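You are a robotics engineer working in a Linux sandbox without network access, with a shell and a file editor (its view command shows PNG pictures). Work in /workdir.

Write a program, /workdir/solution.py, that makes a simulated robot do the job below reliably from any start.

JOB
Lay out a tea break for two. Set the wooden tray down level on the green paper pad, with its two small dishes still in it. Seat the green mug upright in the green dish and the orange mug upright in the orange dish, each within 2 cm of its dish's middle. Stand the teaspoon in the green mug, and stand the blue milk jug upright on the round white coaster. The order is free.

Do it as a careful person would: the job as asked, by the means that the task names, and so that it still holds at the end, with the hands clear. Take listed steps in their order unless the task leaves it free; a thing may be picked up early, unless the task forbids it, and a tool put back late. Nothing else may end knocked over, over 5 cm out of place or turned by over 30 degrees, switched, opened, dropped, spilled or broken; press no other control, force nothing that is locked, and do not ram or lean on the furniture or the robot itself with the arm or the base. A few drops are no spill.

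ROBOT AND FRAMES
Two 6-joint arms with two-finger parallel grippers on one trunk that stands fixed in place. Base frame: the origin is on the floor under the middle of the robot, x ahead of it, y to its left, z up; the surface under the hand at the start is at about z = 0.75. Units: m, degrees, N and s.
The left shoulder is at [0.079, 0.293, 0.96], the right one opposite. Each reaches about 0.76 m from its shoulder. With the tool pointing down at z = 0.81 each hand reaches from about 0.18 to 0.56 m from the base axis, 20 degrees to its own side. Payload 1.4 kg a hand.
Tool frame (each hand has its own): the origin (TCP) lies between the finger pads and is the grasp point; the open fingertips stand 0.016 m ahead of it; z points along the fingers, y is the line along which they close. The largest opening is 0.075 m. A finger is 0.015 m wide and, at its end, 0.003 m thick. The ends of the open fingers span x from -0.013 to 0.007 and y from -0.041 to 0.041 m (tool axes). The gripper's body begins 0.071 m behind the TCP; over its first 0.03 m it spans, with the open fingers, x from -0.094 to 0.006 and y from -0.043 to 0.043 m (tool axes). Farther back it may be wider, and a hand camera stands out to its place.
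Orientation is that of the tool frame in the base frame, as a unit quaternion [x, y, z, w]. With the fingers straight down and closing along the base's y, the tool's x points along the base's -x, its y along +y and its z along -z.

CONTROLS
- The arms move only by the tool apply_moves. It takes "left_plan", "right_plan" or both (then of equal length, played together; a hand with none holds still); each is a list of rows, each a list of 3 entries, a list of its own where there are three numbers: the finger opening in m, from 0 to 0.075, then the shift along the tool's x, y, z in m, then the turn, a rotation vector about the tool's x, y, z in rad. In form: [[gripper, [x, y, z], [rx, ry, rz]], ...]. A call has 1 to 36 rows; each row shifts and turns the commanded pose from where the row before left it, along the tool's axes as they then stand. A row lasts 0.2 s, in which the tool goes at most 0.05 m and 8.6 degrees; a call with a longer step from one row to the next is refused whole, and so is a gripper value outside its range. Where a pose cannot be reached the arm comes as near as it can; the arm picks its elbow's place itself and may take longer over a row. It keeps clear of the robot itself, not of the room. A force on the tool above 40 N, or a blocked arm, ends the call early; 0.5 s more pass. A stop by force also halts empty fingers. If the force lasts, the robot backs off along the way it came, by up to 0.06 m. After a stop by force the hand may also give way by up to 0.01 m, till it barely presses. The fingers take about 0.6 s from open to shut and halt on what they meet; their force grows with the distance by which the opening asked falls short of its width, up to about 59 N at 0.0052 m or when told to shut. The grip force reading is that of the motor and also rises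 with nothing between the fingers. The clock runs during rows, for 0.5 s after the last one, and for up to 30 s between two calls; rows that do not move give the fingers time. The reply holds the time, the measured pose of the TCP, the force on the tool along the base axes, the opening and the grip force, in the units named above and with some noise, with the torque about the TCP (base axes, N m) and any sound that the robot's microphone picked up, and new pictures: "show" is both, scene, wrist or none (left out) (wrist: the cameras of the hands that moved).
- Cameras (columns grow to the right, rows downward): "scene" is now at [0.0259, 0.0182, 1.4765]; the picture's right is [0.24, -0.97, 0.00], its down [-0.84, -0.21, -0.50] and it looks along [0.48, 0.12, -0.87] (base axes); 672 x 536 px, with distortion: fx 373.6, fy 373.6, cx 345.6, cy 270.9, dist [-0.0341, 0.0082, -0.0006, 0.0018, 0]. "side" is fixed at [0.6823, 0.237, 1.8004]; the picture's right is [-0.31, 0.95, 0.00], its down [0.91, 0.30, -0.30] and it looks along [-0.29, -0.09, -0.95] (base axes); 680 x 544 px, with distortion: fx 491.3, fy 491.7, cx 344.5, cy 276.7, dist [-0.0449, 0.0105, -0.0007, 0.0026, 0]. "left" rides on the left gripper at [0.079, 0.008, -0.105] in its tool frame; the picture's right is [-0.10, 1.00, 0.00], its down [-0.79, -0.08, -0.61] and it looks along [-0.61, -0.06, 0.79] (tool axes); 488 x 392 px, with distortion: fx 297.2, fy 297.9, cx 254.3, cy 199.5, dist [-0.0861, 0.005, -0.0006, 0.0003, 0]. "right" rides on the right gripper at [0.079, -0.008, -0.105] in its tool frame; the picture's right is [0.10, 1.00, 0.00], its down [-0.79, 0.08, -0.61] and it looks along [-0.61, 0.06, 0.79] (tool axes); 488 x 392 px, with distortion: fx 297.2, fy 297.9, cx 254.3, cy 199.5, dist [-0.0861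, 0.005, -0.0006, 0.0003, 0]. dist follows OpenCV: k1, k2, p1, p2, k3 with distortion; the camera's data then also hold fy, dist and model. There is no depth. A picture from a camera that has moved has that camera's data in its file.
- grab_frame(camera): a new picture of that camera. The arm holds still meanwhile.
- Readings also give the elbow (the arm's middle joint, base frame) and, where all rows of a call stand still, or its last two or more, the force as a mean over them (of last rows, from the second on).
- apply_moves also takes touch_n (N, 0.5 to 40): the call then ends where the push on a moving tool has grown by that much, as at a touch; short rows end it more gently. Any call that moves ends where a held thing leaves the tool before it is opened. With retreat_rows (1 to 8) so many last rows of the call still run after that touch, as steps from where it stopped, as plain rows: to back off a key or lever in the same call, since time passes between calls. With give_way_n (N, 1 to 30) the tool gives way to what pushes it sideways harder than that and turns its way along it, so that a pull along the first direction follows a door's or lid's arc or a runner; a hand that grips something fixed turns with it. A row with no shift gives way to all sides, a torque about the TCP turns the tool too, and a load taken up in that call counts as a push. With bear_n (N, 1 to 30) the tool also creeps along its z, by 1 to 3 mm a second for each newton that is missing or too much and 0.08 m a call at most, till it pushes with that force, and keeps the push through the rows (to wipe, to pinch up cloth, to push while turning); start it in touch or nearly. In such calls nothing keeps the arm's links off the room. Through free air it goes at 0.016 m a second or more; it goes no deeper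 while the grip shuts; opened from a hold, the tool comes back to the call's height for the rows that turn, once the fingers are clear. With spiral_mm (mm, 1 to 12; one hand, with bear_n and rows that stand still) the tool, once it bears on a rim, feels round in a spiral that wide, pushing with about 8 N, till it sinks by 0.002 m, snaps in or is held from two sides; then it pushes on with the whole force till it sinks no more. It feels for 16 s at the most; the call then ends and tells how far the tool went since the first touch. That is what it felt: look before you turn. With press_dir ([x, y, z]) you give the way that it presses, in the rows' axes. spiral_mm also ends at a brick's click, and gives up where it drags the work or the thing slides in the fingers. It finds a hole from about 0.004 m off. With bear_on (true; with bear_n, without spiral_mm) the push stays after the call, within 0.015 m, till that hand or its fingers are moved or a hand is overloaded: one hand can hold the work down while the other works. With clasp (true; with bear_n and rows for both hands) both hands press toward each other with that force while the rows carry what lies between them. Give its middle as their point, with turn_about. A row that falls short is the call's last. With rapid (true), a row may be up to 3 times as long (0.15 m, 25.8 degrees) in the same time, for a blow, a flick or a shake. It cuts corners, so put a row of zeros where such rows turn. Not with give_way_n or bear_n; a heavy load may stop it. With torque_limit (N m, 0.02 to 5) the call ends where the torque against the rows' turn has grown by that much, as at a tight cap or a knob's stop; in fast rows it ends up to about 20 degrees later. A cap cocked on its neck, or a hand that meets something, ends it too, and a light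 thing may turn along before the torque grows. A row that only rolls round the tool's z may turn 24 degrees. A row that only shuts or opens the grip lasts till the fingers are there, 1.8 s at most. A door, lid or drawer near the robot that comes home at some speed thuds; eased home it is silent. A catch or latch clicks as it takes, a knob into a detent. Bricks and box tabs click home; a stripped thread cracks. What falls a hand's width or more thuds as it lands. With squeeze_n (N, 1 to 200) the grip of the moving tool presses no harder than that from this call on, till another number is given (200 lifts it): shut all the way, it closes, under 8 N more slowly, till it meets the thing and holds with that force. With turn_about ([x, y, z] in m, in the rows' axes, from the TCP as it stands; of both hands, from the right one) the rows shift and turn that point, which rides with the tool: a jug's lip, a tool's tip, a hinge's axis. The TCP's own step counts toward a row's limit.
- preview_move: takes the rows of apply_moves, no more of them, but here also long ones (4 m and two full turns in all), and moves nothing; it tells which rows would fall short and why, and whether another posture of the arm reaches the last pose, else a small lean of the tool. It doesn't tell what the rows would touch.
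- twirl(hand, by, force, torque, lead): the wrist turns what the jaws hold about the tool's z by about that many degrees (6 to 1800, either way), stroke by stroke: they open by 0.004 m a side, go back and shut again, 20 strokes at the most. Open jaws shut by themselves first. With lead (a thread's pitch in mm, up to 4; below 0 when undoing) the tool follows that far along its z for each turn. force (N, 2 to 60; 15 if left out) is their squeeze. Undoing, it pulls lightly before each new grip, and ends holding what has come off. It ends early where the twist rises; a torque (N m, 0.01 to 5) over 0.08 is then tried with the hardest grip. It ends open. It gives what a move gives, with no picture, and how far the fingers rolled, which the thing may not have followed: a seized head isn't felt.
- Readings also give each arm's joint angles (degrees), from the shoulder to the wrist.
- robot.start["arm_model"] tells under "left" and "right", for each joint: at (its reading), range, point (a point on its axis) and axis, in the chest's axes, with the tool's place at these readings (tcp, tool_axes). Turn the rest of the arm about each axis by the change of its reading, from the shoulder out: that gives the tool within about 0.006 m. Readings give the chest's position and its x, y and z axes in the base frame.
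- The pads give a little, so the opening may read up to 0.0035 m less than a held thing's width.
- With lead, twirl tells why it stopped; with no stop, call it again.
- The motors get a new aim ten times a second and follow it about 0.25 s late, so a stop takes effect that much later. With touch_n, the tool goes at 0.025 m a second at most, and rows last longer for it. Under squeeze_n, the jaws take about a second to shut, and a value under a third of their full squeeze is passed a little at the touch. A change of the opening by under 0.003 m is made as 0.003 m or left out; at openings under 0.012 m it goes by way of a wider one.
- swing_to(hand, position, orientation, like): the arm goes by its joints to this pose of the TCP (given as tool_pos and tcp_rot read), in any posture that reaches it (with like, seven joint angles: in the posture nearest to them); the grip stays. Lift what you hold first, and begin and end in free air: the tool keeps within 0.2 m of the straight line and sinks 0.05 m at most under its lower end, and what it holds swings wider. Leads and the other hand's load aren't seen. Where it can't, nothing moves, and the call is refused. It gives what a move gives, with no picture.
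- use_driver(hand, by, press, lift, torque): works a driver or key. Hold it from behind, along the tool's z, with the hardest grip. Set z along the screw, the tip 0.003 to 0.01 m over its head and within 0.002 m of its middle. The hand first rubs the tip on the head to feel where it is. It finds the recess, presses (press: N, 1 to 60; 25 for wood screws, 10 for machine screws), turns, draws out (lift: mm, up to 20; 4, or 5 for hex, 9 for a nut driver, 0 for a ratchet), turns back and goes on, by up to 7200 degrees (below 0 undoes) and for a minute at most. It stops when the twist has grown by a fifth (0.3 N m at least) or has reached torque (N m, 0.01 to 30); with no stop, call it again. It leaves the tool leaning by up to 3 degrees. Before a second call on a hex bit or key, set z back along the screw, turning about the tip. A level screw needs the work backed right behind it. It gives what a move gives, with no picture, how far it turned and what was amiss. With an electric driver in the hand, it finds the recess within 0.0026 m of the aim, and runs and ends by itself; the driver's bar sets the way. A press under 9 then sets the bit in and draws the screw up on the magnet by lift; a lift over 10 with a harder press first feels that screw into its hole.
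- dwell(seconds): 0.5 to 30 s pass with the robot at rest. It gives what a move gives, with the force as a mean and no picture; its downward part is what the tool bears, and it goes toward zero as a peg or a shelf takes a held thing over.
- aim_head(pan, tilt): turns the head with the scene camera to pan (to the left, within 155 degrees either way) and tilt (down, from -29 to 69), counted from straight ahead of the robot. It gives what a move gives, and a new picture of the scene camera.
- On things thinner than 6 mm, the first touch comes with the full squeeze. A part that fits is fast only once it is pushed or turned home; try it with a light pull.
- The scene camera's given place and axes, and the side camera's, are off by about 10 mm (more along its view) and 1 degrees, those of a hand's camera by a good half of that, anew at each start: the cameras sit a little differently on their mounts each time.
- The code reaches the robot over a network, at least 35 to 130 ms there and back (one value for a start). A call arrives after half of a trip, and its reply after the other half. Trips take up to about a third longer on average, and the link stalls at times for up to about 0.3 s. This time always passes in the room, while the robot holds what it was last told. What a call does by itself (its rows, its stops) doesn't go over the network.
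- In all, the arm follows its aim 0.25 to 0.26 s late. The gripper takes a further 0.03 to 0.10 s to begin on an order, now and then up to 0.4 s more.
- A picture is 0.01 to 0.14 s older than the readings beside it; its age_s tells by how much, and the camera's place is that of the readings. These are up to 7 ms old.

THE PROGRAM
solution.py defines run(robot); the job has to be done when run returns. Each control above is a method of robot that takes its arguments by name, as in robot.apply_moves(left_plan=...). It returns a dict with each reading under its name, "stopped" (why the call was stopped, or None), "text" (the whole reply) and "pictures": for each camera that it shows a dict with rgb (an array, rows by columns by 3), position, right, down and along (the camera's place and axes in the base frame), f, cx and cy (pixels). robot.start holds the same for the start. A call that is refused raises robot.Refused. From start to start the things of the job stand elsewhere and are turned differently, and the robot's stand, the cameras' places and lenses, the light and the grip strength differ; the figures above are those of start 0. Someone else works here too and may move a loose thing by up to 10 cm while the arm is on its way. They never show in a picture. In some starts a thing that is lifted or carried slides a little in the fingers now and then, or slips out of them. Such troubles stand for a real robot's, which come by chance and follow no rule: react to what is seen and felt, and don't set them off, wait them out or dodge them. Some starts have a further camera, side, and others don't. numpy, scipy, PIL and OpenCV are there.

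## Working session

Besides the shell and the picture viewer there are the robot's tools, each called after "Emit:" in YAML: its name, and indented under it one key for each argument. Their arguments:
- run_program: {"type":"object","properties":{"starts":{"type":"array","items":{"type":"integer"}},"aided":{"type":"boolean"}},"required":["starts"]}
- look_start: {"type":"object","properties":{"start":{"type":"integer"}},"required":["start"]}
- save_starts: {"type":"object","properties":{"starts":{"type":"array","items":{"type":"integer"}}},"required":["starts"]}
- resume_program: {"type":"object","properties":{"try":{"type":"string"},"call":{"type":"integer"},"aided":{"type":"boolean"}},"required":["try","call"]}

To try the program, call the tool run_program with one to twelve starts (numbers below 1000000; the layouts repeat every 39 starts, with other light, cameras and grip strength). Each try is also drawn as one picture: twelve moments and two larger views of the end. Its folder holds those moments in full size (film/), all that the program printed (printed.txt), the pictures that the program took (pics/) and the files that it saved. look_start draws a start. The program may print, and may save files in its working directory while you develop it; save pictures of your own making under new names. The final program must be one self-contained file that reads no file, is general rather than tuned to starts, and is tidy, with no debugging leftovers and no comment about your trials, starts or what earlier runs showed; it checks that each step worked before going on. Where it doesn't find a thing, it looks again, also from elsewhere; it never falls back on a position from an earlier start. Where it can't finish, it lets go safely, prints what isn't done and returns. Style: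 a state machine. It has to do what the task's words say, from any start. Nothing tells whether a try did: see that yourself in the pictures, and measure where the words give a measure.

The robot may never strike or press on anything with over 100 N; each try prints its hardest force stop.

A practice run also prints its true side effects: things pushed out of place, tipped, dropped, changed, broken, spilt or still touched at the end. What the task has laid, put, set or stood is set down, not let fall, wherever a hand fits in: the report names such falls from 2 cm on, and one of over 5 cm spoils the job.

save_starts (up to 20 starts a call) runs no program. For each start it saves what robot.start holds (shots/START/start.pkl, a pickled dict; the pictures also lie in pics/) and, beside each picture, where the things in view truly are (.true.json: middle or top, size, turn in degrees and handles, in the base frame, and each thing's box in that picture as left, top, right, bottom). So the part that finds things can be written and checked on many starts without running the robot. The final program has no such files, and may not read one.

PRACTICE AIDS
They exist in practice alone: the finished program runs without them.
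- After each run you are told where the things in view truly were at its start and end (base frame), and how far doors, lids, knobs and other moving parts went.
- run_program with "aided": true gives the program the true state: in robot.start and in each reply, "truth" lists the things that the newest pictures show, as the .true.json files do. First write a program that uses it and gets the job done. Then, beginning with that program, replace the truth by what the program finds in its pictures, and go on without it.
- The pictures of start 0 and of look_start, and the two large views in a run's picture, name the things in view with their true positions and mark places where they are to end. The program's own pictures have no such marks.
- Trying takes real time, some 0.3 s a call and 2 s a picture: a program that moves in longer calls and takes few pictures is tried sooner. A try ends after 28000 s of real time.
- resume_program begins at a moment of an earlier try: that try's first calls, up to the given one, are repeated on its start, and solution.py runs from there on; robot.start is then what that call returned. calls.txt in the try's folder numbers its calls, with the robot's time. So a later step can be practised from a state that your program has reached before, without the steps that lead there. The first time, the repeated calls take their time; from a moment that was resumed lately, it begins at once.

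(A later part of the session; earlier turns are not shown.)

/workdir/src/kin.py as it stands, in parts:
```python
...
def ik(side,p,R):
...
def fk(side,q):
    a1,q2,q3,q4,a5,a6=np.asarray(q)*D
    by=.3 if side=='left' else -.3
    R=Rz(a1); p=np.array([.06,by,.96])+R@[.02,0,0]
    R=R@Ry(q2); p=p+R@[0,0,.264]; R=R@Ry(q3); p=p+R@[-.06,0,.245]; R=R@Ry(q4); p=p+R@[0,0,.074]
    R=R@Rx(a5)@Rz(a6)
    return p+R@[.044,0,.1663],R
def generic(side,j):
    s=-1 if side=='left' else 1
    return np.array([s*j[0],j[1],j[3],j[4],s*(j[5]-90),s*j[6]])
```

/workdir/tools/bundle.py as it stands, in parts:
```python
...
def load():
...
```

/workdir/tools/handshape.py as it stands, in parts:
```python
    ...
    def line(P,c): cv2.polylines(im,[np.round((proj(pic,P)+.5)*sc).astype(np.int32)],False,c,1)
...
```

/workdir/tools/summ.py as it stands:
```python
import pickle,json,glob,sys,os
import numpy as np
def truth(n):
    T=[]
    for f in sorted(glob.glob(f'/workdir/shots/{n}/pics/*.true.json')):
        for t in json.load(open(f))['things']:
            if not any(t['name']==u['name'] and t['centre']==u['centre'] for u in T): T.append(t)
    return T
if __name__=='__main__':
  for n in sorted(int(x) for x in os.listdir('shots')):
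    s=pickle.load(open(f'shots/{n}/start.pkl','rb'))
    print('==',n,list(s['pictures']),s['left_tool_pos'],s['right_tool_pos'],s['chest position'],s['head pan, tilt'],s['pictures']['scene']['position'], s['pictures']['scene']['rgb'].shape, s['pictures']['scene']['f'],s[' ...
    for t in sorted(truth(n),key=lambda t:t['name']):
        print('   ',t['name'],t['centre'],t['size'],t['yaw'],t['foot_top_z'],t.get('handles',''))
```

View /workdir/out/m1.png

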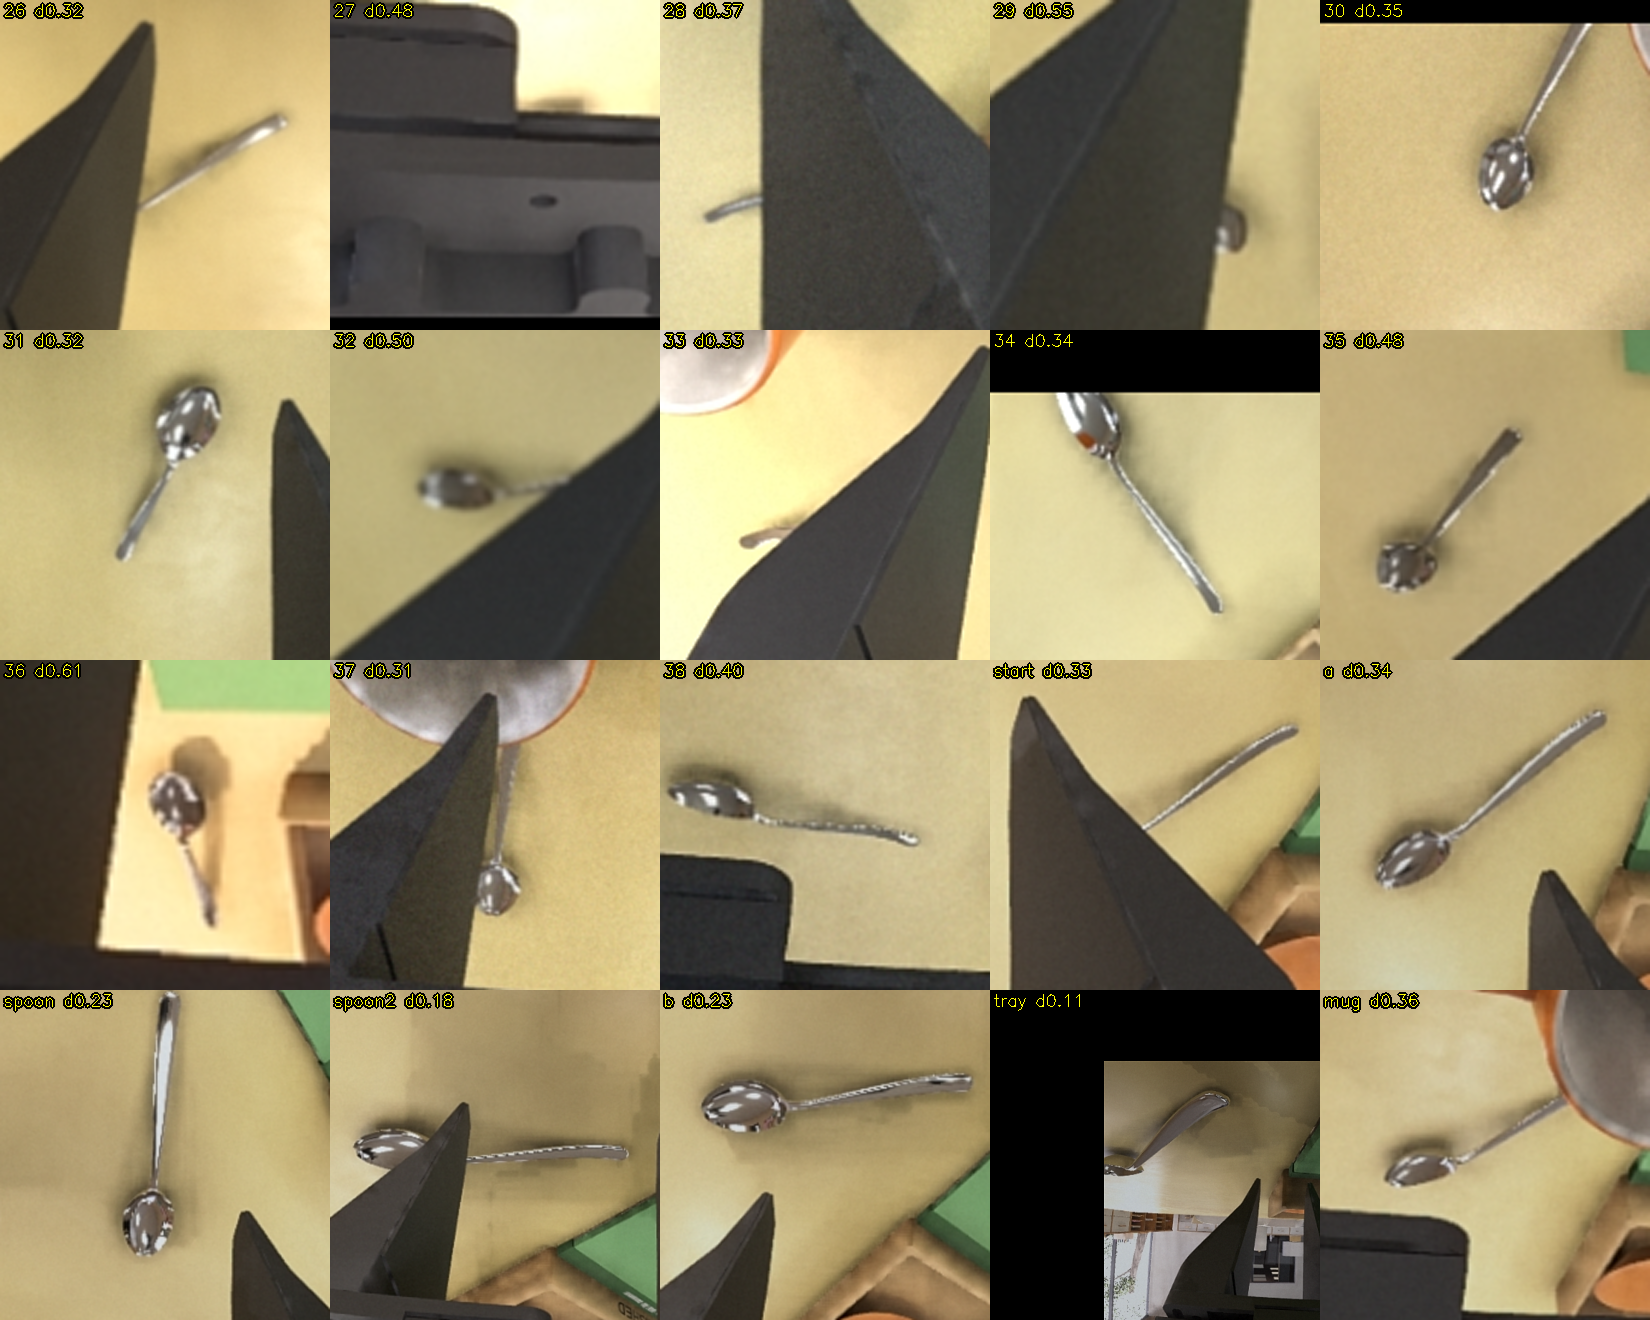

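```bash
cd /workdir && cat > tools/sysid.py <<'E'
from calib import *
def jac(side,q):
    p0,R0=fk(side,q); J=[]
    for i in range(6):
        dq=np.zeros(6); dq[i]=.01; p,R=fk(side,q+dq); J.append(np.r_[(p-p0),Rot.from_matrix(R@R0.T).as_rotvec()]/.01/D)
    return np.array(J).T
for run,sides in (('003_start0',('right',)),('005_start13',('left',)),('004_start13',('left',))):
  LOG=pickle.load(open(f'runs/{run}/log.pkl','rb'))
  for side in sides:
    prev=None
    for tag,cmd,r in LOG:
        if cmd is None or side+'_tool_pos' not in r or tag=='apply_moves': continue
        qc,s=ik(side,*cmd[side]); q=generic(side,r[side+'_joint angles'])
        if prev is not None and np.abs(qc-prev[0]).max()<1e-6 and tag not in('shut','open'): continue
        J=jac(side,q); tau=J.T@np.r_[0,0,-1,0,0,0]
        print(run[:3],'%-7s'%tag,'q',np.round(q),'dq',np.round(q-prev[1],0) if prev else '','err',np.round(q-qc,1),'tau/N',np.round(tau[1:5],2),'F',r[side+'_wrist_force'])
        prev=(qc,q)
E
python3 tools/sysid.py
```

```text
003 up      q [-0. 25. 79. 77. -0. -0.] dq  err [-0.2  0.7  0.3 -0.  -0.4 -0.2] tau/N [ 0.32  0.2  -0.05  0.  ] F [-3.8, -0.9, -2.7]
003 a       q [13. 41. 55. 84. -1. 12.] dq [ 13.  16. -24.   7.  -0.  13.] err [-0.4 -0.6  0.4 -0.  -0.6 -0.6] tau/N [ 0.38  0.21 -0.04  0.01] F [-10.4, -2.7, -4.1]
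003 spoon   q [16. 55. 51. 74. -0. 61.] dq [  4.  14.  -4. -10.   0.  49.] err [-0.3 -1.3  1.4 -0.5 -0.3 -0.4] tau/N [ 0.45  0.23 -0.02  0.04] F [-13.9, -4.4, -1.6]
003 spoon2  q [ 24.  60.  56.  64.  -0. -21.] dq [  8.   6.   5. -10.   0. -82.] err [-0.1  0.8 -0.5  0.4 -0.1  0.4] tau/N [ 0.43  0.2  -0.04 -0.02] F [4.5, 2.2, -0.8]
003 b       q [ 24.  69.  22.  90.  -0. -12.] dq [  0.   9. -34.  25.   0.   9.] err [-0.5  0.5  8.7 -8.3 -0.1 -6.9] tau/N [ 0.45  0.2  -0.05 -0.01] F [1.1, 0.0, 0.7]
003 tray    q [29. 60. 55. 43.  1.  2.] dq [  4.  -9.  32. -46.   1.  14.] err [ -0.2 -10.4  29.2 -21.1  -2.4  -6.2] tau/N [ 0.53  0.3   0.05 -0.  ] F [-5.1, -3.1, 0.4]
003 tray    q [36. 59. 66. 25. 16. 25.] dq [  7.  -2.  11. -18.  16.  23.] err [  0.1  -4.9  22.5 -18.7  -3.2  -5.6] tau/N [ 0.55  0.32  0.09 -0.03] F [0.2, 0.9, -0.8]
003 tray    q [30. 48. 94. -4. 17. 18.] dq [ -6. -10.  28. -29.   0.  -7.] err [ -0.7   2.7   9.9 -13.9  -4.8  -4.9] tau/N [ 0.52  0.32  0.13 -0.03] F [4.3, 2.9, -2.1]
003 a       q [11. 40. 68. 71.  0.  6.] dq [-19.  -8. -26.  76. -16. -12.] err [ -1.6  -1.6  13.2 -12.3   0.2  -7.3] tau/N [ 0.38  0.21 -0.04  0.  ] F [-4.2, -0.4, -1.0]
003 mug     q [ 26.  15. 117.  48.  -0.  19.] dq [ 14. -25.  49. -23.  -1.  13.] err [ -4.6  -0.   10.7 -10.8  -0.4 -11.1] tau/N [ 0.25  0.18 -0.04  0.02] F [2.2, -0.1, 5.1]
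003 park    q [-40.  13.  97.  69.   0.  -6.] dq [-65.  -2. -20.  21.   1. -25.] err [ -0.9   9.8   0.4 -10.6   0.4  -7.1] tau/N [ 0.27  0.21 -0.04 -0.01] F [-4.5, 3.9, -2.6]
005 park    q [48. 14. 85. 82. -0.  4.] dq  err [-0.1 -0.2  0.5 -0.  -0.2 -0. ] tau/N [ 0.27  0.21 -0.05  0.  ] F [-1.1, -3.0, -2.7]
005 pre     q [-23.  38.  66.  56.  30.  63.] dq [-72.  24. -18. -26.  30.  59.] err [-0.  -0.7  0.5 -0.1 -0.3 -0.2] tau/N [ 0.48  0.31  0.06 -0.05] F [-3.6, 0.4, -0.1]
005 above   q [-20.  67.  40.  60.  32.  66.] dq [  3.  29. -27.   4.   2.   3.] err [-0.3 -1.3  1.9 -1.2 -0.7 -0.4] tau/N [ 0.53  0.29  0.04 -0.05] F [-12.7, 2.7, 0.0]
005 down    q [-20.  71.  39.  56.  32.  66.] dq [ 0.  4. -0. -3.  0.  0.] err [-0.3 -1.3  1.3 -0.3 -0.7 -0.3] tau/N [ 0.54  0.29  0.04 -0.05] F [-2.6, 0.7, 1.3]
005 settle  q [-20.  72.  39.  55.  32.  66.] dq [ 0.  1. -0. -1.  0.  0.] err [-0.4 -1.2  1.2 -0.4 -0.7 -0.5] tau/N [ 0.54  0.29  0.04 -0.05] F [-3.5, 1.0, 2.2]
005 settle  q [-20.  72.  39.  56.  32.  66.] dq [ 0.  0. -0.  0.  0.  0.] err [-0.4 -1.1  1.4 -0.8 -0.7 -0.4] tau/N [ 0.54  0.29  0.04 -0.05] F [-7.3, 1.3, 1.2]
005 still   q [-20.  73.  38.  54.  33.  66.] dq [ 0.  1. -0. -2.  1.  0.] err [ 0.  -3.6  7.4 -5.4  0.3 -0.1] tau/N [ 0.55  0.29  0.04 -0.05] F [-7.4, 1.1, 4.1]
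005 up      q [-20.  73.  38.  54.  33.  66.] dq [0. 0. 0. 0. 0. 0.] err [ 0.  -3.4  8.3 -6.5  0.3 -0.1] tau/N [ 0.55  0.29  0.04 -0.05] F [-0.1, 0.5, 2.7]
005 shut    q [-20.  73.  38.  54.  33.  66.] dq [ 0.  0. -0.  0.  0. -0.] err [ 0.  -3.3  8.1 -6.3  0.7 -0.3] tau/N [ 0.54  0.29  0.04 -0.06] F [-1.3, 0.4, 3.6]
005 lift    q [-20.  71.  39.  59.  33.  66.] dq [-0. -2.  1.  4. -0. -0.] err [ 0.1 -1.5 12.  -8.2  0.6 -0.2] tau/N [ 0.53  0.28  0.03 -0.06] F [4.9, -2.0, -3.4]
005 carry   q [-36.  28. 118.  15.  28.  48.] dq [-17. -43.  79. -44.  -5. -19.] err [ 0.4  3.2  3.2 -2.8  0.6 -0.1] tau/N [ 0.36  0.24  0.05 -0.05] F [3.9, -1.1, -4.7]
005 lower   q [-36.  29. 119.  10.  28.  47.] dq [ 0.  1.  1. -5.  0. -0.] err [ 0.4  1.8  2.8 -3.2  0.6 -0.2] tau/N [ 0.37  0.24  0.06 -0.05] F [-1.2, 0.7, 1.6]
005 open    q [-36.  30. 119.   8.  28.  47.] dq [ 0.  1.  0. -2.  1. -0.] err [ 0.6  0.2 -0.3  0.3  1.2 -0.1] tau/N [ 0.37  0.24  0.06 -0.05] F [0.6, 0.5, 0.1]
005 away    q [-36.  18. 112.  28.  28.  48.] dq [  0. -11.  -7.  19.  -0.   1.] err [ 0.6  1.5  1.1 -1.8  0.7  0.5] tau/N [ 0.37  0.29  0.06 -0.05] F [-0.4, -0.2, -2.4]
004 park    q [49. 13. 85. 82. -0.  4.] dq  err [-0.  -0.6  0.8 -0.2 -0.1  0.1] tau/N [ 0.27  0.21 -0.04  0.  ] F [-2.1, -2.5, -1.0]
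004 pre     q [-23.  38.  67.  56.  30.  63.] dq [-72.  24. -18. -26.  30.  59.] err [ 0.1 -0.7  0.7 -0.2 -0.2 -0.1] tau/N [ 0.48  0.31  0.06 -0.05] F [-5.8, 2.8, -1.2]
004 above   q [-20.  67.  39.  60.  32.  66.] dq [  3.  29. -27.   4.   2.   3.] err [-0.2 -1.2  1.6 -1.  -0.4 -0.5] tau/N [ 0.53  0.29  0.04 -0.05] F [-14.5, 3.2, -0.7]
004 touch   q [-20.  68.  39.  60.  32.  66.] dq [ 0.  1. -0. -0. -0.  0.] err [-0.4 -5.4 -0.7  6.  -0.5 -0.6] tau/N [ 0.53  0.29  0.04 -0.05] F [-7.4, 1.7, -1.4]
004 up      q [-20.  68.  38.  61.  32.  66.] dq [ 0.  0. -1.  1.  0.  0.] err [-0.  -0.1  0.7 -0.4 -0.  -0. ] tau/N [ 0.53  0.29  0.04 -0.05] F [-3.4, 0.9, -0.8]
004 shut    q [-20.  68.  38.  60.  32.  66.] dq [ 0.  0.  1. -1.  0.  0.] err [-0.  -0.1  1.5 -1.2 -0.  -0. ] tau/N [ 0.53  0.29  0.04 -0.05] F [5.6, -3.3, -0.5]
004 lift    q [-20.  67.  35.  66.  32.  66.] dq [-0. -2. -3.  5.  0.  0.] err [ 0.1  0.6  1.4 -1.2  0.   0.2] tau/N [ 0.53  0.29  0.03 -0.05] F [3.7, -0.9, -1.0]
004 carry   q [-36.  22. 112.  24.  28.  48.] dq [-16. -44.  77. -42.  -4. -18.] err [ 0.4  0.7 -0.  -0.2  0.7  0.4] tau/N [ 0.38  0.28  0.06 -0.05] F [4.2, -2.2, -0.3]
004 down    q [-36.  26. 116.  15.  28.  48.] dq [-0.  4.  4. -8. -0. -0.] err [ 0.3 -0.6  0.2 -0.2  0.6  0.3] tau/N [ 0.38  0.27  0.07 -0.04] F [1.5, 0.4, 3.0]
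004 open    q [-36.  26. 116.  15.  28.  48.] dq [0. 0. 0. 0. 0. 0.] err [ 0.   0.2 -0.   0.1 -0.1 -0. ] tau/N [ 0.38  0.26  0.07 -0.05] F [-0.2, 0.5, 2.4]
004 away    q [-36.  17. 105.  36.  28.  48.] dq [  0.  -9. -11.  21.   0.   0.] err [ 0.   1.3  0.6 -0.6  0.   0.1] tau/N [ 0.38  0.3   0.06 -0.05] F [3.2, -1.3, -1.6]
```

```bash
cd /workdir && python3 - <<'E'
import pickle,numpy as np,json
for n in (0,1,9,11,30):
    s=pickle.load(open(f'shots/{n}/start.pkl','rb'))
    print(n,s['chest position'],s['chest axes'],s['head pan, tilt'],[k for k in s if k not in('pictures',)][:40] if n==0 else '', s['left_joint angles'], s['right_joint angles'])
print(json.dumps(s['arm_model'])[:2500])
print({k:v for k,v in s['pictures']['left'].items() if k!='rgb'})
L=pickle.load(open('runs/005_start13/log.pkl','rb'))
print(L[-1][2]['text']); print(L[-1][2].keys())
import sys; sys.path.insert(0,'tools')
from summ import truth
for t in truth(0): print(t)
E
```

```text
0 [0.0, 0.0001, 0.9602] [[1.0, 0.0, 0.0], [0.0, 1.0, 0.0], [0.0, 0.0, 1.0]] [14.2, 60.0] ['stopped', 'text', 't', 'left_tool_pos', 'left_tcp_rot', 'left_wrist_force', 'left_moment', 'left_finger_gap', 'left_gripper_force', 'left_joint angles', 'left_elbow', 'right_tool_pos', 'right_tcp_rot', 'right_wrist_force', 'right_moment', 'right_finger_gap', 'right_gripper_force', 'right_joint angles', 'right_elbow', 'chest position', 'chest axes', 'head pan, tilt', 'arm_model'] [20.1, -1.8, 0.0, 94.0, 87.6, 89.5, 20.1] [-0.2, 26.8, 0.0, 93.3, 60.0, 89.6, -0.3]
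1 [-0.0001, -0.0001, 0.9599] [[1.0, 0.0, 0.0], [0.0, 1.0, 0.0], [0.0, 0.0, 1.0]] [7.0, 59.1]  [21.7, 0.8, 0.0, 91.4, 87.6, 89.6, 21.7] [-0.3, 26.8, 0.0, 93.3, 60.6, 89.7, -0.2]
9 [-0.0, -0.0, 0.9601] [[1.0, 0.0, 0.0], [0.0, 1.0, 0.0], [0.0, 0.0, 1.0]] [-32.4, 49.9]  [0.2, 4.5, 0.0, 87.6, 83.6, 90.4, -0.1] [-14.6, -1.6, 0.0, 93.7, 87.7, 89.8, -15.1]
11 [-0.0, -0.0001, 0.9599] [[1.0, 0.0, 0.0], [0.0, 1.0, 0.0], [0.0, 0.0, 1.0]] [32.9, 60.2]  [-18.2, 0.9, 0.0, 91.2, 87.7, 90.4, -18.2] [-0.2, 26.8, 0.0, 93.2, 59.7, 90.3, -0.2]
30 [-0.0, 0.0001, 0.9599] [[1.0, 0.0, 0.0], [0.0, 1.0, 0.0], [0.0, 0.0, 1.0]] [-29.0, 57.5]  [0.2, 26.7, 0.0, 93.3, 59.6, 89.5, -0.3] [-14.4, -1.4, 0.0, 93.5, 88.3, 89.7, -14.8]
{"left": {"at": [0.22, 26.65, 0.0, 93.3, 59.55, 89.52, -0.26], "range": [[-148.0, 173.0], [-88.0, 118.0], [0.0, 0.0], [2.0, 175.0], [-88.0, 88.0], [2.0, 178.0], [-118.0, 118.0]], "point": [[0.06, 0.3, -0.0409], [0.08, 0.2999, 0.0], [0.08, 0.2999, 0.0], [0.1984, 0.2994, 0.2359], [0.4407, 0.2985, 0.1656], [0.4808, 0.2984, 0.092], [0.4416, 0.2982, 0.0563]], "axis": [[0.0, 0.0, -1.0], [0.0039, 1.0, 0.0], [0.0, 0.0, 0.0], [0.0039, 1.0, 0.0], [0.0039, 1.0, 0.0], [1.0, -0.0039, 0.0087], [-0.0086, 0.0084, 0.9999]], "slides": [false, false, false, false, false, false, false], "tcp": [0.3987, 0.2975, -0.075], "tool_axes": [[-0.9999, 0.0083, -0.0087], [0.0084, 0.9999, -0.0084], [0.0086, -0.0084, -0.9999]]}, "right": {"at": [-14.41, -1.43, 0.0, 93.5, 88.28, 89.68, -14.8], "range": [[-148.0, 173.0], [-88.0, 118.0], [0.0, 0.0], [2.0, 175.0], [-88.0, 88.0], [2.0, 178.0], [-118.0, 118.0]], "point": [[0.06, -0.3, -0.0409], [0.0794, -0.305, 0.0], [0.0794, -0.305, 0.0], [0.073, -0.3033, 0.2639], [0.3123, -0.3648, 0.315], [0.3501, -0.3745, 0.2408], [0.3116, -0.3645, 0.2057]], "axis": [[0.0, 0.0, 1.0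], [0.2489, 0.9685, 0.0], [0.0, 0.0, 0.0], [0.2489, 0.9685, 0.0], [0.2489, 0.9685, 0.0], [-0.9685, 0.2489, 0.0063], [-0.0047, 0.007, -1.0]], "slides": [false, false, false, false, false, false, false], "tcp": [0.267, -0.3638, 0.0749], "tool_axes": [[-1.0, -0.0068, 0.0046], [-0.0068, 1.0, 0.007], [-0.0047, 0.007, -1.0]]}}
{'position': array([0.3185, 0.3064, 0.9892]), 'right': array([ 0.1047,  0.9945, -0.0074]), 'down': array([ 0.7807, -0.0777,  0.6201]), 'along': array([ 0.6161, -0.0707, -0.7845]), 'f': 297.2, 'cx': 254.3, 'cy': 199.5, 'fy': 297.9, 'dist': array([-0.0861,  0.005 , -0.0006,  0.0003,  0.    ]), 'model': 'radial', 'age_s': 0.028}
t: 41.6
left_tool_pos: [0.3456, 0.0289, 0.8675]
left_tcp_rot: [0.673, 0.675, -0.218, 0.209]
left_wrist_force: [-0.4, -0.2, -2.4]
left_moment: [-0.08, 0.02, -0.01]
left_finger_gap: 0.0245
left_gripper_force: 0.1
left_joint angles: [36.3, 18.5, 0.0, 111.9, 27.6, 62.0, -47.9]
left_elbow: [0.1431, 0.2389, 1.2101]
right_tool_pos: [0.2517, -0.5211, 0.9983]
right_tcp_rot: [0.382, 0.924, -0.003, -0.002]
right_wrist_force: [2.1, -1.0, 0.4]
right_moment: [0.02, -0.03, -0.01]
right_finger_gap: 0.075
right_gripper_force: 0.0
right_joint angles: [-48.3, 14.3, 0.0, 84.2, 81.5, 90.4, -3.4]
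right_elbow: [0.1171, -0.3638, 1.216]
left joints allow a turn about the tool's z of: [70.0, -170.0]
chest position: [0.0002, -0.0001, 0.9601]
chest axes: [[1.0, 0.0, 0.0], [0.0, 1.0, 0.0], [0.0, 0.0, 1.0]]
head pan, tilt: [-0.1, 55.1]
dict_keys(['stopped', 'text', 't', 'left_tool_pos', 'left_tcp_rot', 'left_wrist_force', 'left_moment', 'left_finger_gap', 'left_gripper_force', 'left_joint angles', 'left_elbow', 'right_tool_pos', 'right_tcp_rot', 'right_wrist_force', 'right_moment', 'right_finger_gap', 'right_gripper_force', 'right_joint angles', 'right_elbow', "left joints allow a turn about the tool's z of", 'chest position', 'chest axes', 'head pan, tilt', 'truth', 'pictures'])
{'name': 'finished work tray', 'centre': [0.65, 0.05, 0.765], 'size': [0.2, 0.17, 0.03], 'yaw': -90.0, 'tilt': 0, 'foot_top_z': [0.75, 0.78], 'box': [181, 236, 234, 300]}
{'name': 'paper pad', 'centre': [0.423, 0.06, 0.753], 'size': [0.212, 0.281, 0.007], 'yaw': -90.0, 'tilt': 0, 'foot_top_z': [0.75, 0.757], 'box': [65, 75, 237, 237]}
{'name': 'mug', 'centre': [0.429, 0.388, 0.797], 'size': [0.116, 0.078, 0.095], 'yaw': -90.0, 'tilt': 0, 'foot_top_z': [0.75, 0.845], 'handles': [[0.429, 0.334, 0.805]], 'box': [352, 151, 439, 232]}
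{'name': 'clay trinket dish', 'centre': [0.635, 0.094, 0.764], 'size': [0.09, 0.09, 0.018], 'yaw': -90.0, 'tilt': 0, 'foot_top_z': [0.755, 0.773], 'box': [182, 252, 224, 283]}
{'name': 'mug', 'centre': [0.356, -0.135, 0.797], 'size': [0.116, 0.078, 0.095], 'yaw': -90.0, 'tilt': 0, 'foot_top_z': [0.75, 0.845], 'handles': [[0.356, -0.189, 0.805]], 'box': [-13, 108, 67, 192]}
{'name': 'clay trinket dish', 'centre': [0.665, 0.006, 0.764], 'size': [0.09, 0.09, 0.018], 'yaw': -90.0, 'tilt': 0, 'foot_top_z': [0.755, 0.773]}
{'name': 'teaspoon', 'centre': [0.53, -0.13, 0.757], 'size': [0.14, 0.029, 0.014], 'yaw': -45.0, 'tilt': 0, 'foot_top_z': [0.75, 0.764], 'handles': [[0.516, -0.116, 0.757]], 'box': [57, 198, 93, 243]}
{'name': 'milk jug', 'centre': [0.587, 0.527, 0.8], 'size': [0.115, 0.075, 0.1], 'yaw': 33.0, 'tilt': 0, 'foot_top_z': [0.75, 0.85], 'handles': [[0.632, 0.556, 0.814]], 'box': [412, 226, 468, 284]}
{'name': 'coaster blank', 'centre': [0.725, 0.304, 0.752], 'size': [0.094, 0.094, 0.005], 'yaw': 23.0, 'tilt': 0, 'foot_top_z': [0.75, 0.755], 'box': [283, 273, 326, 300]}
```

```bash
mkdir -p /workdir/prog && cd /workdir/prog && cat > a_geometry.py <<'E'
"""Lays out a tea break for two.

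The program has four layers: geometry, a picture of the scene that is kept up to date from the
cameras (Scene), a planner that picks grasps and paths in it (Planner), and a state machine that
moves one thing at a time and checks each step (TeaBreak).

Poses are 4 x 4 matrices, mostly in batches. Lengths are in metres, angles in degrees.
"""
from dataclasses import dataclass

import cv2
import numpy as np
from scipy.spatial.transform import Rotation

SIDES = ("left", "right")
TABLE = 0.75
OPEN = 0.075


# ---------------------------------------------------------------- geometry

def shift(x=0.0, y=0.0, z=0.0):
    offset = np.stack(np.broadcast_arrays(x, y, z), -1)
    pose = np.tile(np.eye(4), offset.shape[:-1] + (1, 1))
    pose[..., :3, 3] = offset
    return pose


def turn(axis, angle):
    i, j = {"x": (1, 2), "y": (2, 0), "z": (0, 1)}[axis]
    pose = np.tile(np.eye(4), np.shape(angle) + (1, 1))
    pose[..., i, i] = pose[..., j, j] = np.cos(np.radians(angle))
    pose[..., j, i] = np.sin(np.radians(angle))
    pose[..., i, j] = -pose[..., j, i]
    return pose


def pointing(heading, tilt=0.0, lean=0.0):
    """A tool that points down, tilted towards a heading and leant along its closing line."""
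    return turn("z", heading) @ turn("y", 180 - tilt) @ turn("x", lean)


def frame(position, axes):
    pose = shift(*position)
    pose[:3, :3] = axes
    return pose


def nudge(step):
    """The pose for a shift and a rotation vector (radians)."""
    return frame(step[:3], cv2.Rodrigues(np.array(step[3:], float))[0])


def step_between(start, end):
    local = np.linalg.inv(start) @ end
    return np.r_[local[:3, 3], Rotation.from_matrix(local[:3, :3]).as_rotvec()]


def transform(pose, points):
    return np.asarray(points) @ np.swapaxes(pose[..., :3, :3], -1, -2) + pose[..., None, :3, 3]


def distance(a, b):
    return np.linalg.norm(a[..., :3, 3] - b[..., :3, 3], axis=-1)


def tilt_of(pose):
    return np.degrees(np.arccos(np.clip(pose[..., 2, 2], -1, 1)))


def yaw_of(pose):
    return np.degrees(np.arctan2(pose[..., 1, 0], pose[..., 0, 0]))


def levelled(pose, height):
    return shift(pose[0, 3], pose[1, 3], height) @ turn("z", yaw_of(pose))


def wrap(angle):
    return (angle + 180) % 360 - 180


def ramp(value, zero, one):
    return np.clip((value - zero) / (one - zero), 0, 1)


def grid(*axes):
    return [values.ravel() for values in np.meshgrid(*axes, indexing="ij")]


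# ---------------------------------------------------------------- the arms

ARM_BASE = {"left": (0.06, 0.3, 0.96), "right": (0.06, -0.3, 0.96)}
SHOULDER, UPPER_ARM, FOREARM, WRIST = 0.02, 0.264, (-0.06, 0.0, 0.245), 0.074
HAND = (0.044, 0.0, 0.1663)
JOINT_MIN = np.array([-140.0, -86.0, 19.0, -87.0, -87.0, -117.0])
JOINT_MAX = np.array([140.0, 116.0, 172.0, 87.0, 87.0, 117.0])


def link_poses(side, joints):
    """The pose of each of the six joints, then that of the tool."""
    offsets = (ARM_BASE[side], (SHOULDER, 0, 0), (0, 0, UPPER_ARM), FOREARM, (0, 0, WRIST), (0, 0, 0))
    poses = [np.eye(4)]
    for offset, axis, angle in zip(offsets, "zyyyxz", np.moveaxis(joints, -1, 0)):
        poses.append(poses[-1] @ shift(*offset) @ turn(axis, angle))
    return poses[1:] + [poses[-1] @ shift(*HAND)]


def tool_pose(side, joints):
    return link_poses(side, joints)[-1]


def joints_for(side, tool):
    """Joint angles for a tool pose; out of reach the elbow comes out straight, past its limit."""
    wrist = tool[..., :3, 3] - tool[..., :3, :3] @ np.array(HAND) - ARM_BASE[side]
    swing = np.arctan2(wrist[..., 1], wrist[..., 0])
    local = turn("z", -np.degrees(swing)) @ tool
    yaw = -np.arcsin(np.clip(local[..., 1, 2], -1, 1))
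    pitch = np.arctan2(local[..., 0, 2], local[..., 2, 2]) % (2 * np.pi)
    roll = np.arctan2(local[..., 1, 0], local[..., 1, 1])
    out = np.hypot(wrist[..., 0], wrist[..., 1]) - SHOULDER - WRIST * np.sin(pitch)
    up = wrist[..., 2] - WRIST * np.cos(pitch)
    fore, crook = np.linalg.norm(FOREARM), np.arctan2(-FOREARM[0], FOREARM[2])
    bend = np.arccos(np.clip((out ** 2 + up ** 2 - UPPER_ARM ** 2 - fore ** 2) / (2 * UPPER_ARM * fore), -1, 1))
    shoulder = np.arctan2(out, up) - np.arctan2(fore * np.sin(bend), UPPER_ARM + fore * np.cos(bend))
    elbow = bend + crook
    return np.degrees(np.stack([swing, shoulder, elbow, pitch - shoulder - elbow, yaw, roll], -1))


def joint_room(joints):
    """How far the tightest joint is from its limit; below zero the pose cannot be reached."""
    return np.minimum(joints - JOINT_MIN, JOINT_MAX - joints).min(-1)


def within_limits(joints):
    return np.clip(joints, JOINT_MIN, JOINT_MAX)


def jacobian(side, joints):
    """The step of the tool, along its own axes, for each radian of each joint."""
    *links, tool = link_poses(side, joints)
    columns = []
    for link, axis in zip(links, (2, 1, 1, 1, 0, 2)):
        local = np.linalg.inv(tool) @ link
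        columns.append(np.r_[np.cross(local[:3, 3], local[:3, axis]), local[:3, axis]])
    return np.transpose(columns)


# Balls (x, y, z, radius) that cover the hand, in the tool frame, and the links, by their index.
PALM_BALLS = np.array([(x, y, -0.083, 0.013) for x in (-0.082, -0.056, -0.03, -0.005) for y in (-0.031, 0, 0.031)]
                      + [(-0.044, 0, -0.12, 0.034), (-0.044, 0, -0.166, 0.038),
                         (0.02, 0, -0.12, 0.008), (0.052, 0, -0.118, 0.008), (0.085, 0, -0.113, 0.016)])
FINGER_BALLS = np.array([(0.003, 0.001, 0.014, 0.002), (-0.006, 0.001, 0.014, 0.002), (0.001, 0.003, -0.005, 0.004),
                         (-0.017, 0.003, -0.005, 0.004), (-0.002, 0.007, -0.028, 0.008), (-0.03, 0.007, -0.028, 0.008),
                         (-0.006, 0.012, -0.055, 0.012), (-0.045, 0.012, -0.055, 0.012),
                         (-0.006, 0.013, -0.078, 0.013), (-0.078, 0.013, -0.078, 0.013)])
LINK_BALLS = {2: np.array([(0, 0, 0, 0.05)] + [(-0.06, 0, z, 0.04) for z in (0.06, 0.12, 0.18, 0.245)]),
              3: np.array([(-0.07, 0, 0.074, 0.044), (-0.05, 0, 0.02, 0.035)])}


def finger_balls(gap):
    one = FINGER_BALLS + (0, gap / 2, 0, 0)
    return np.vstack([one, one * (1, -1, 1, 1)])


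E
cat > b_things.py <<'E'
# ---------------------------------------------------------------- the things

def ring(radius, z, count=40):
    angles = np.arange(count) * 2 * np.pi / count
    return np.c_[radius * np.cos(angles), radius * np.sin(angles), np.full(count, z)]


def lathe(*profile):
    return np.vstack([ring(radius, z) for radius, z in profile])


def oblong(half_x, half_y, z, count=12):
    corners = np.array([(-1, -1), (1, -1), (1, 1), (-1, 1), (-1, -1)]) * (half_x, half_y)
    flat = np.vstack([np.linspace(a, b, count, endpoint=False) for a, b in zip(corners, corners[1:])])
    return np.c_[flat, np.full(len(flat), z)]


def tube(sections):
    """Convex pieces that join each cross-section to the next."""
    return [np.vstack(pair) for pair in zip(sections, sections[1:])]


def handle(x, z, reach, rise, thick, wide):
    around = np.arange(8) * np.pi / 4
    return tube([np.c_[x + (reach + thick * np.cos(around)) * np.cos(angle), wide * np.sin(around),
                       z + (rise + thick * np.cos(around)) * np.sin(angle)]
                 for angle in np.radians(np.linspace(-105, 110, 9))])


def finger_pieces(gap):
    sections = [np.array([(x, y, z) for x in (0.0054, back) for y in (0, thick)]) + (0, gap / 2 + 0.0004, 0)
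                for z, back, thick in ((0.016, -0.008, 0.003), (-0.009, -0.024, 0.0067),
                                       (-0.05, -0.052, 0.0243), (-0.071, -0.066, 0.0233))]
    return [piece * (1, side, 1) for piece in tube(sections) for side in (1, -1)]


@dataclass
class Shape:
    """A kind of thing. Its origin is the middle of its foot; a handle points along x, as does the spoon's bowl."""
    parts: list    # (paint, convex pieces), in the order in which they cover each other
    solids: list   # rounded blocks to keep clear of: x, half length, half width, rounding, bottom, top
    weight: float = 0.0


MUG_HEIGHT, MUG_RADIUS, MUG_FLOOR = 0.095, 0.039, 0.008
PAD_HEIGHT, COASTER_HEIGHT, TRAY_FLOOR, DISH_SEAT = 0.007, 0.005, 0.005, 0.012
TRAY_HALF, PAD_HALF = (0.085, 0.1), (0.106, 0.1405)
SPOON_BOWL, SPOON_TIP, SPOON_END = 0.048, 0.07, -0.07


def mug_shape(paint):
    body = [lathe((0.0328, 0), (0.0373, 0.005), (0.0395, 0.0965))] + handle(0.0448, 0.057, 0.027, 0.0285, 0.0045, 0.007)
    return Shape([(paint, body), ("mouth", [ring(0.038, 0.0965)])],
                 [(0, 0, 0, MUG_RADIUS, 0, MUG_HEIGHT), (0.055, 0.015, 0, 0.007, 0.025, 0.09)], 2.5)


def dish_shape(paint):
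    return Shape([(paint, [lathe((0.019, 0), (0.045, 0.0185))])], [(0, 0, 0, 0.045, 0, 0.018)])


def jug_shape():
    spout = [(-0.038, y, 0.1005) for y in (-0.003, 0.003)]
    body = [lathe((0.0247, 0), (0.0325, 0.02), (0.0371, 0.038), (0.0345, 0.055), (0.0297, 0.074)),
            lathe((0.0297, 0.074), (0.028, 0.085)), np.vstack([lathe((0.028, 0.085), (0.0303, 0.1005)), spout])]
    return Shape([("blue", body + handle(0.04, 0.065, 0.032, 0.027, 0.004, 0.006))],
                 [(0, 0, 0, 0.037, 0, 0.062), (0, 0, 0, 0.03, 0.062, 0.1), (-0.03, 0.004, 0, 0.005, 0.085, 0.1),
                  (0.05, 0.02, 0, 0.006, 0.034, 0.096)], 2.0)


def spoon_shape():
    bowl = np.vstack([ring(1, 0.0105) * (0.022, 0.0145, 1), ring(1, 0.002) * (0.011, 0.007, 1)]) + (SPOON_BOWL, 0, 0)
    stem = tube([np.array([(x, y, z + dz) for y in (-half, half) for dz in (-0.001, 0.001)])
                 for x, half, z in ((0.027, 0.002, 0.0105), (0.005, 0.002, 0.013), (-0.025, 0.0035, 0.012),
                                    (-0.05, 0.0048, 0.008), (SPOON_END, 0.004, 0.002))])
    return Shape([("steel", [bowl] + stem)], [(0, 0.064, 0, 0.006, 0, 0.014), (SPOON_BOWL, 0.007, 0, 0.015, 0, 0.012)], 0.3)


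SHAPES = {
    "tray": Shape([("wood", [np.vstack([oblong(0.083, 0.099, z) for z in (0, 0.029)])])],
                  [(0, *TRAY_HALF, 0, 0, 0.03)], 4.5),
    "green dish": dish_shape("mint"),
    "orange dish": dish_shape("peach"),
    "green mug": mug_shape("green"),
    "orange mug": mug_shape("orange"),
    "jug": jug_shape(),
    "pad": Shape([("paper", [oblong(*PAD_HALF, PAD_HEIGHT)])], [(0, *PAD_HALF, 0, 0, PAD_HEIGHT)]),
    "coaster": Shape([("white", [ring(0.047, COASTER_HEIGHT)])], [(0, 0, 0, 0.047, 0, COASTER_HEIGHT)]),
    "spoon": spoon_shape(),
}
DISHES = {"green mug": "green dish", "orange mug": "orange dish"}


def skin_balls(name):
    """Points on the outside of a thing, as balls without a radius."""
    points = np.vstack([piece for _, pieces in SHAPES[name].parts for piece in pieces])
    chosen = [points[0]]
    while len(chosen) < 30:
        chosen.append(points[np.linalg.norm(points[:, None] - chosen, axis=2).min(1).argmax()])
    return np.c_[chosen, np.zeros(len(chosen))]


SKINS = {name: skin_balls(name) for name in SHAPES}


E
```

```text
(no output)
```

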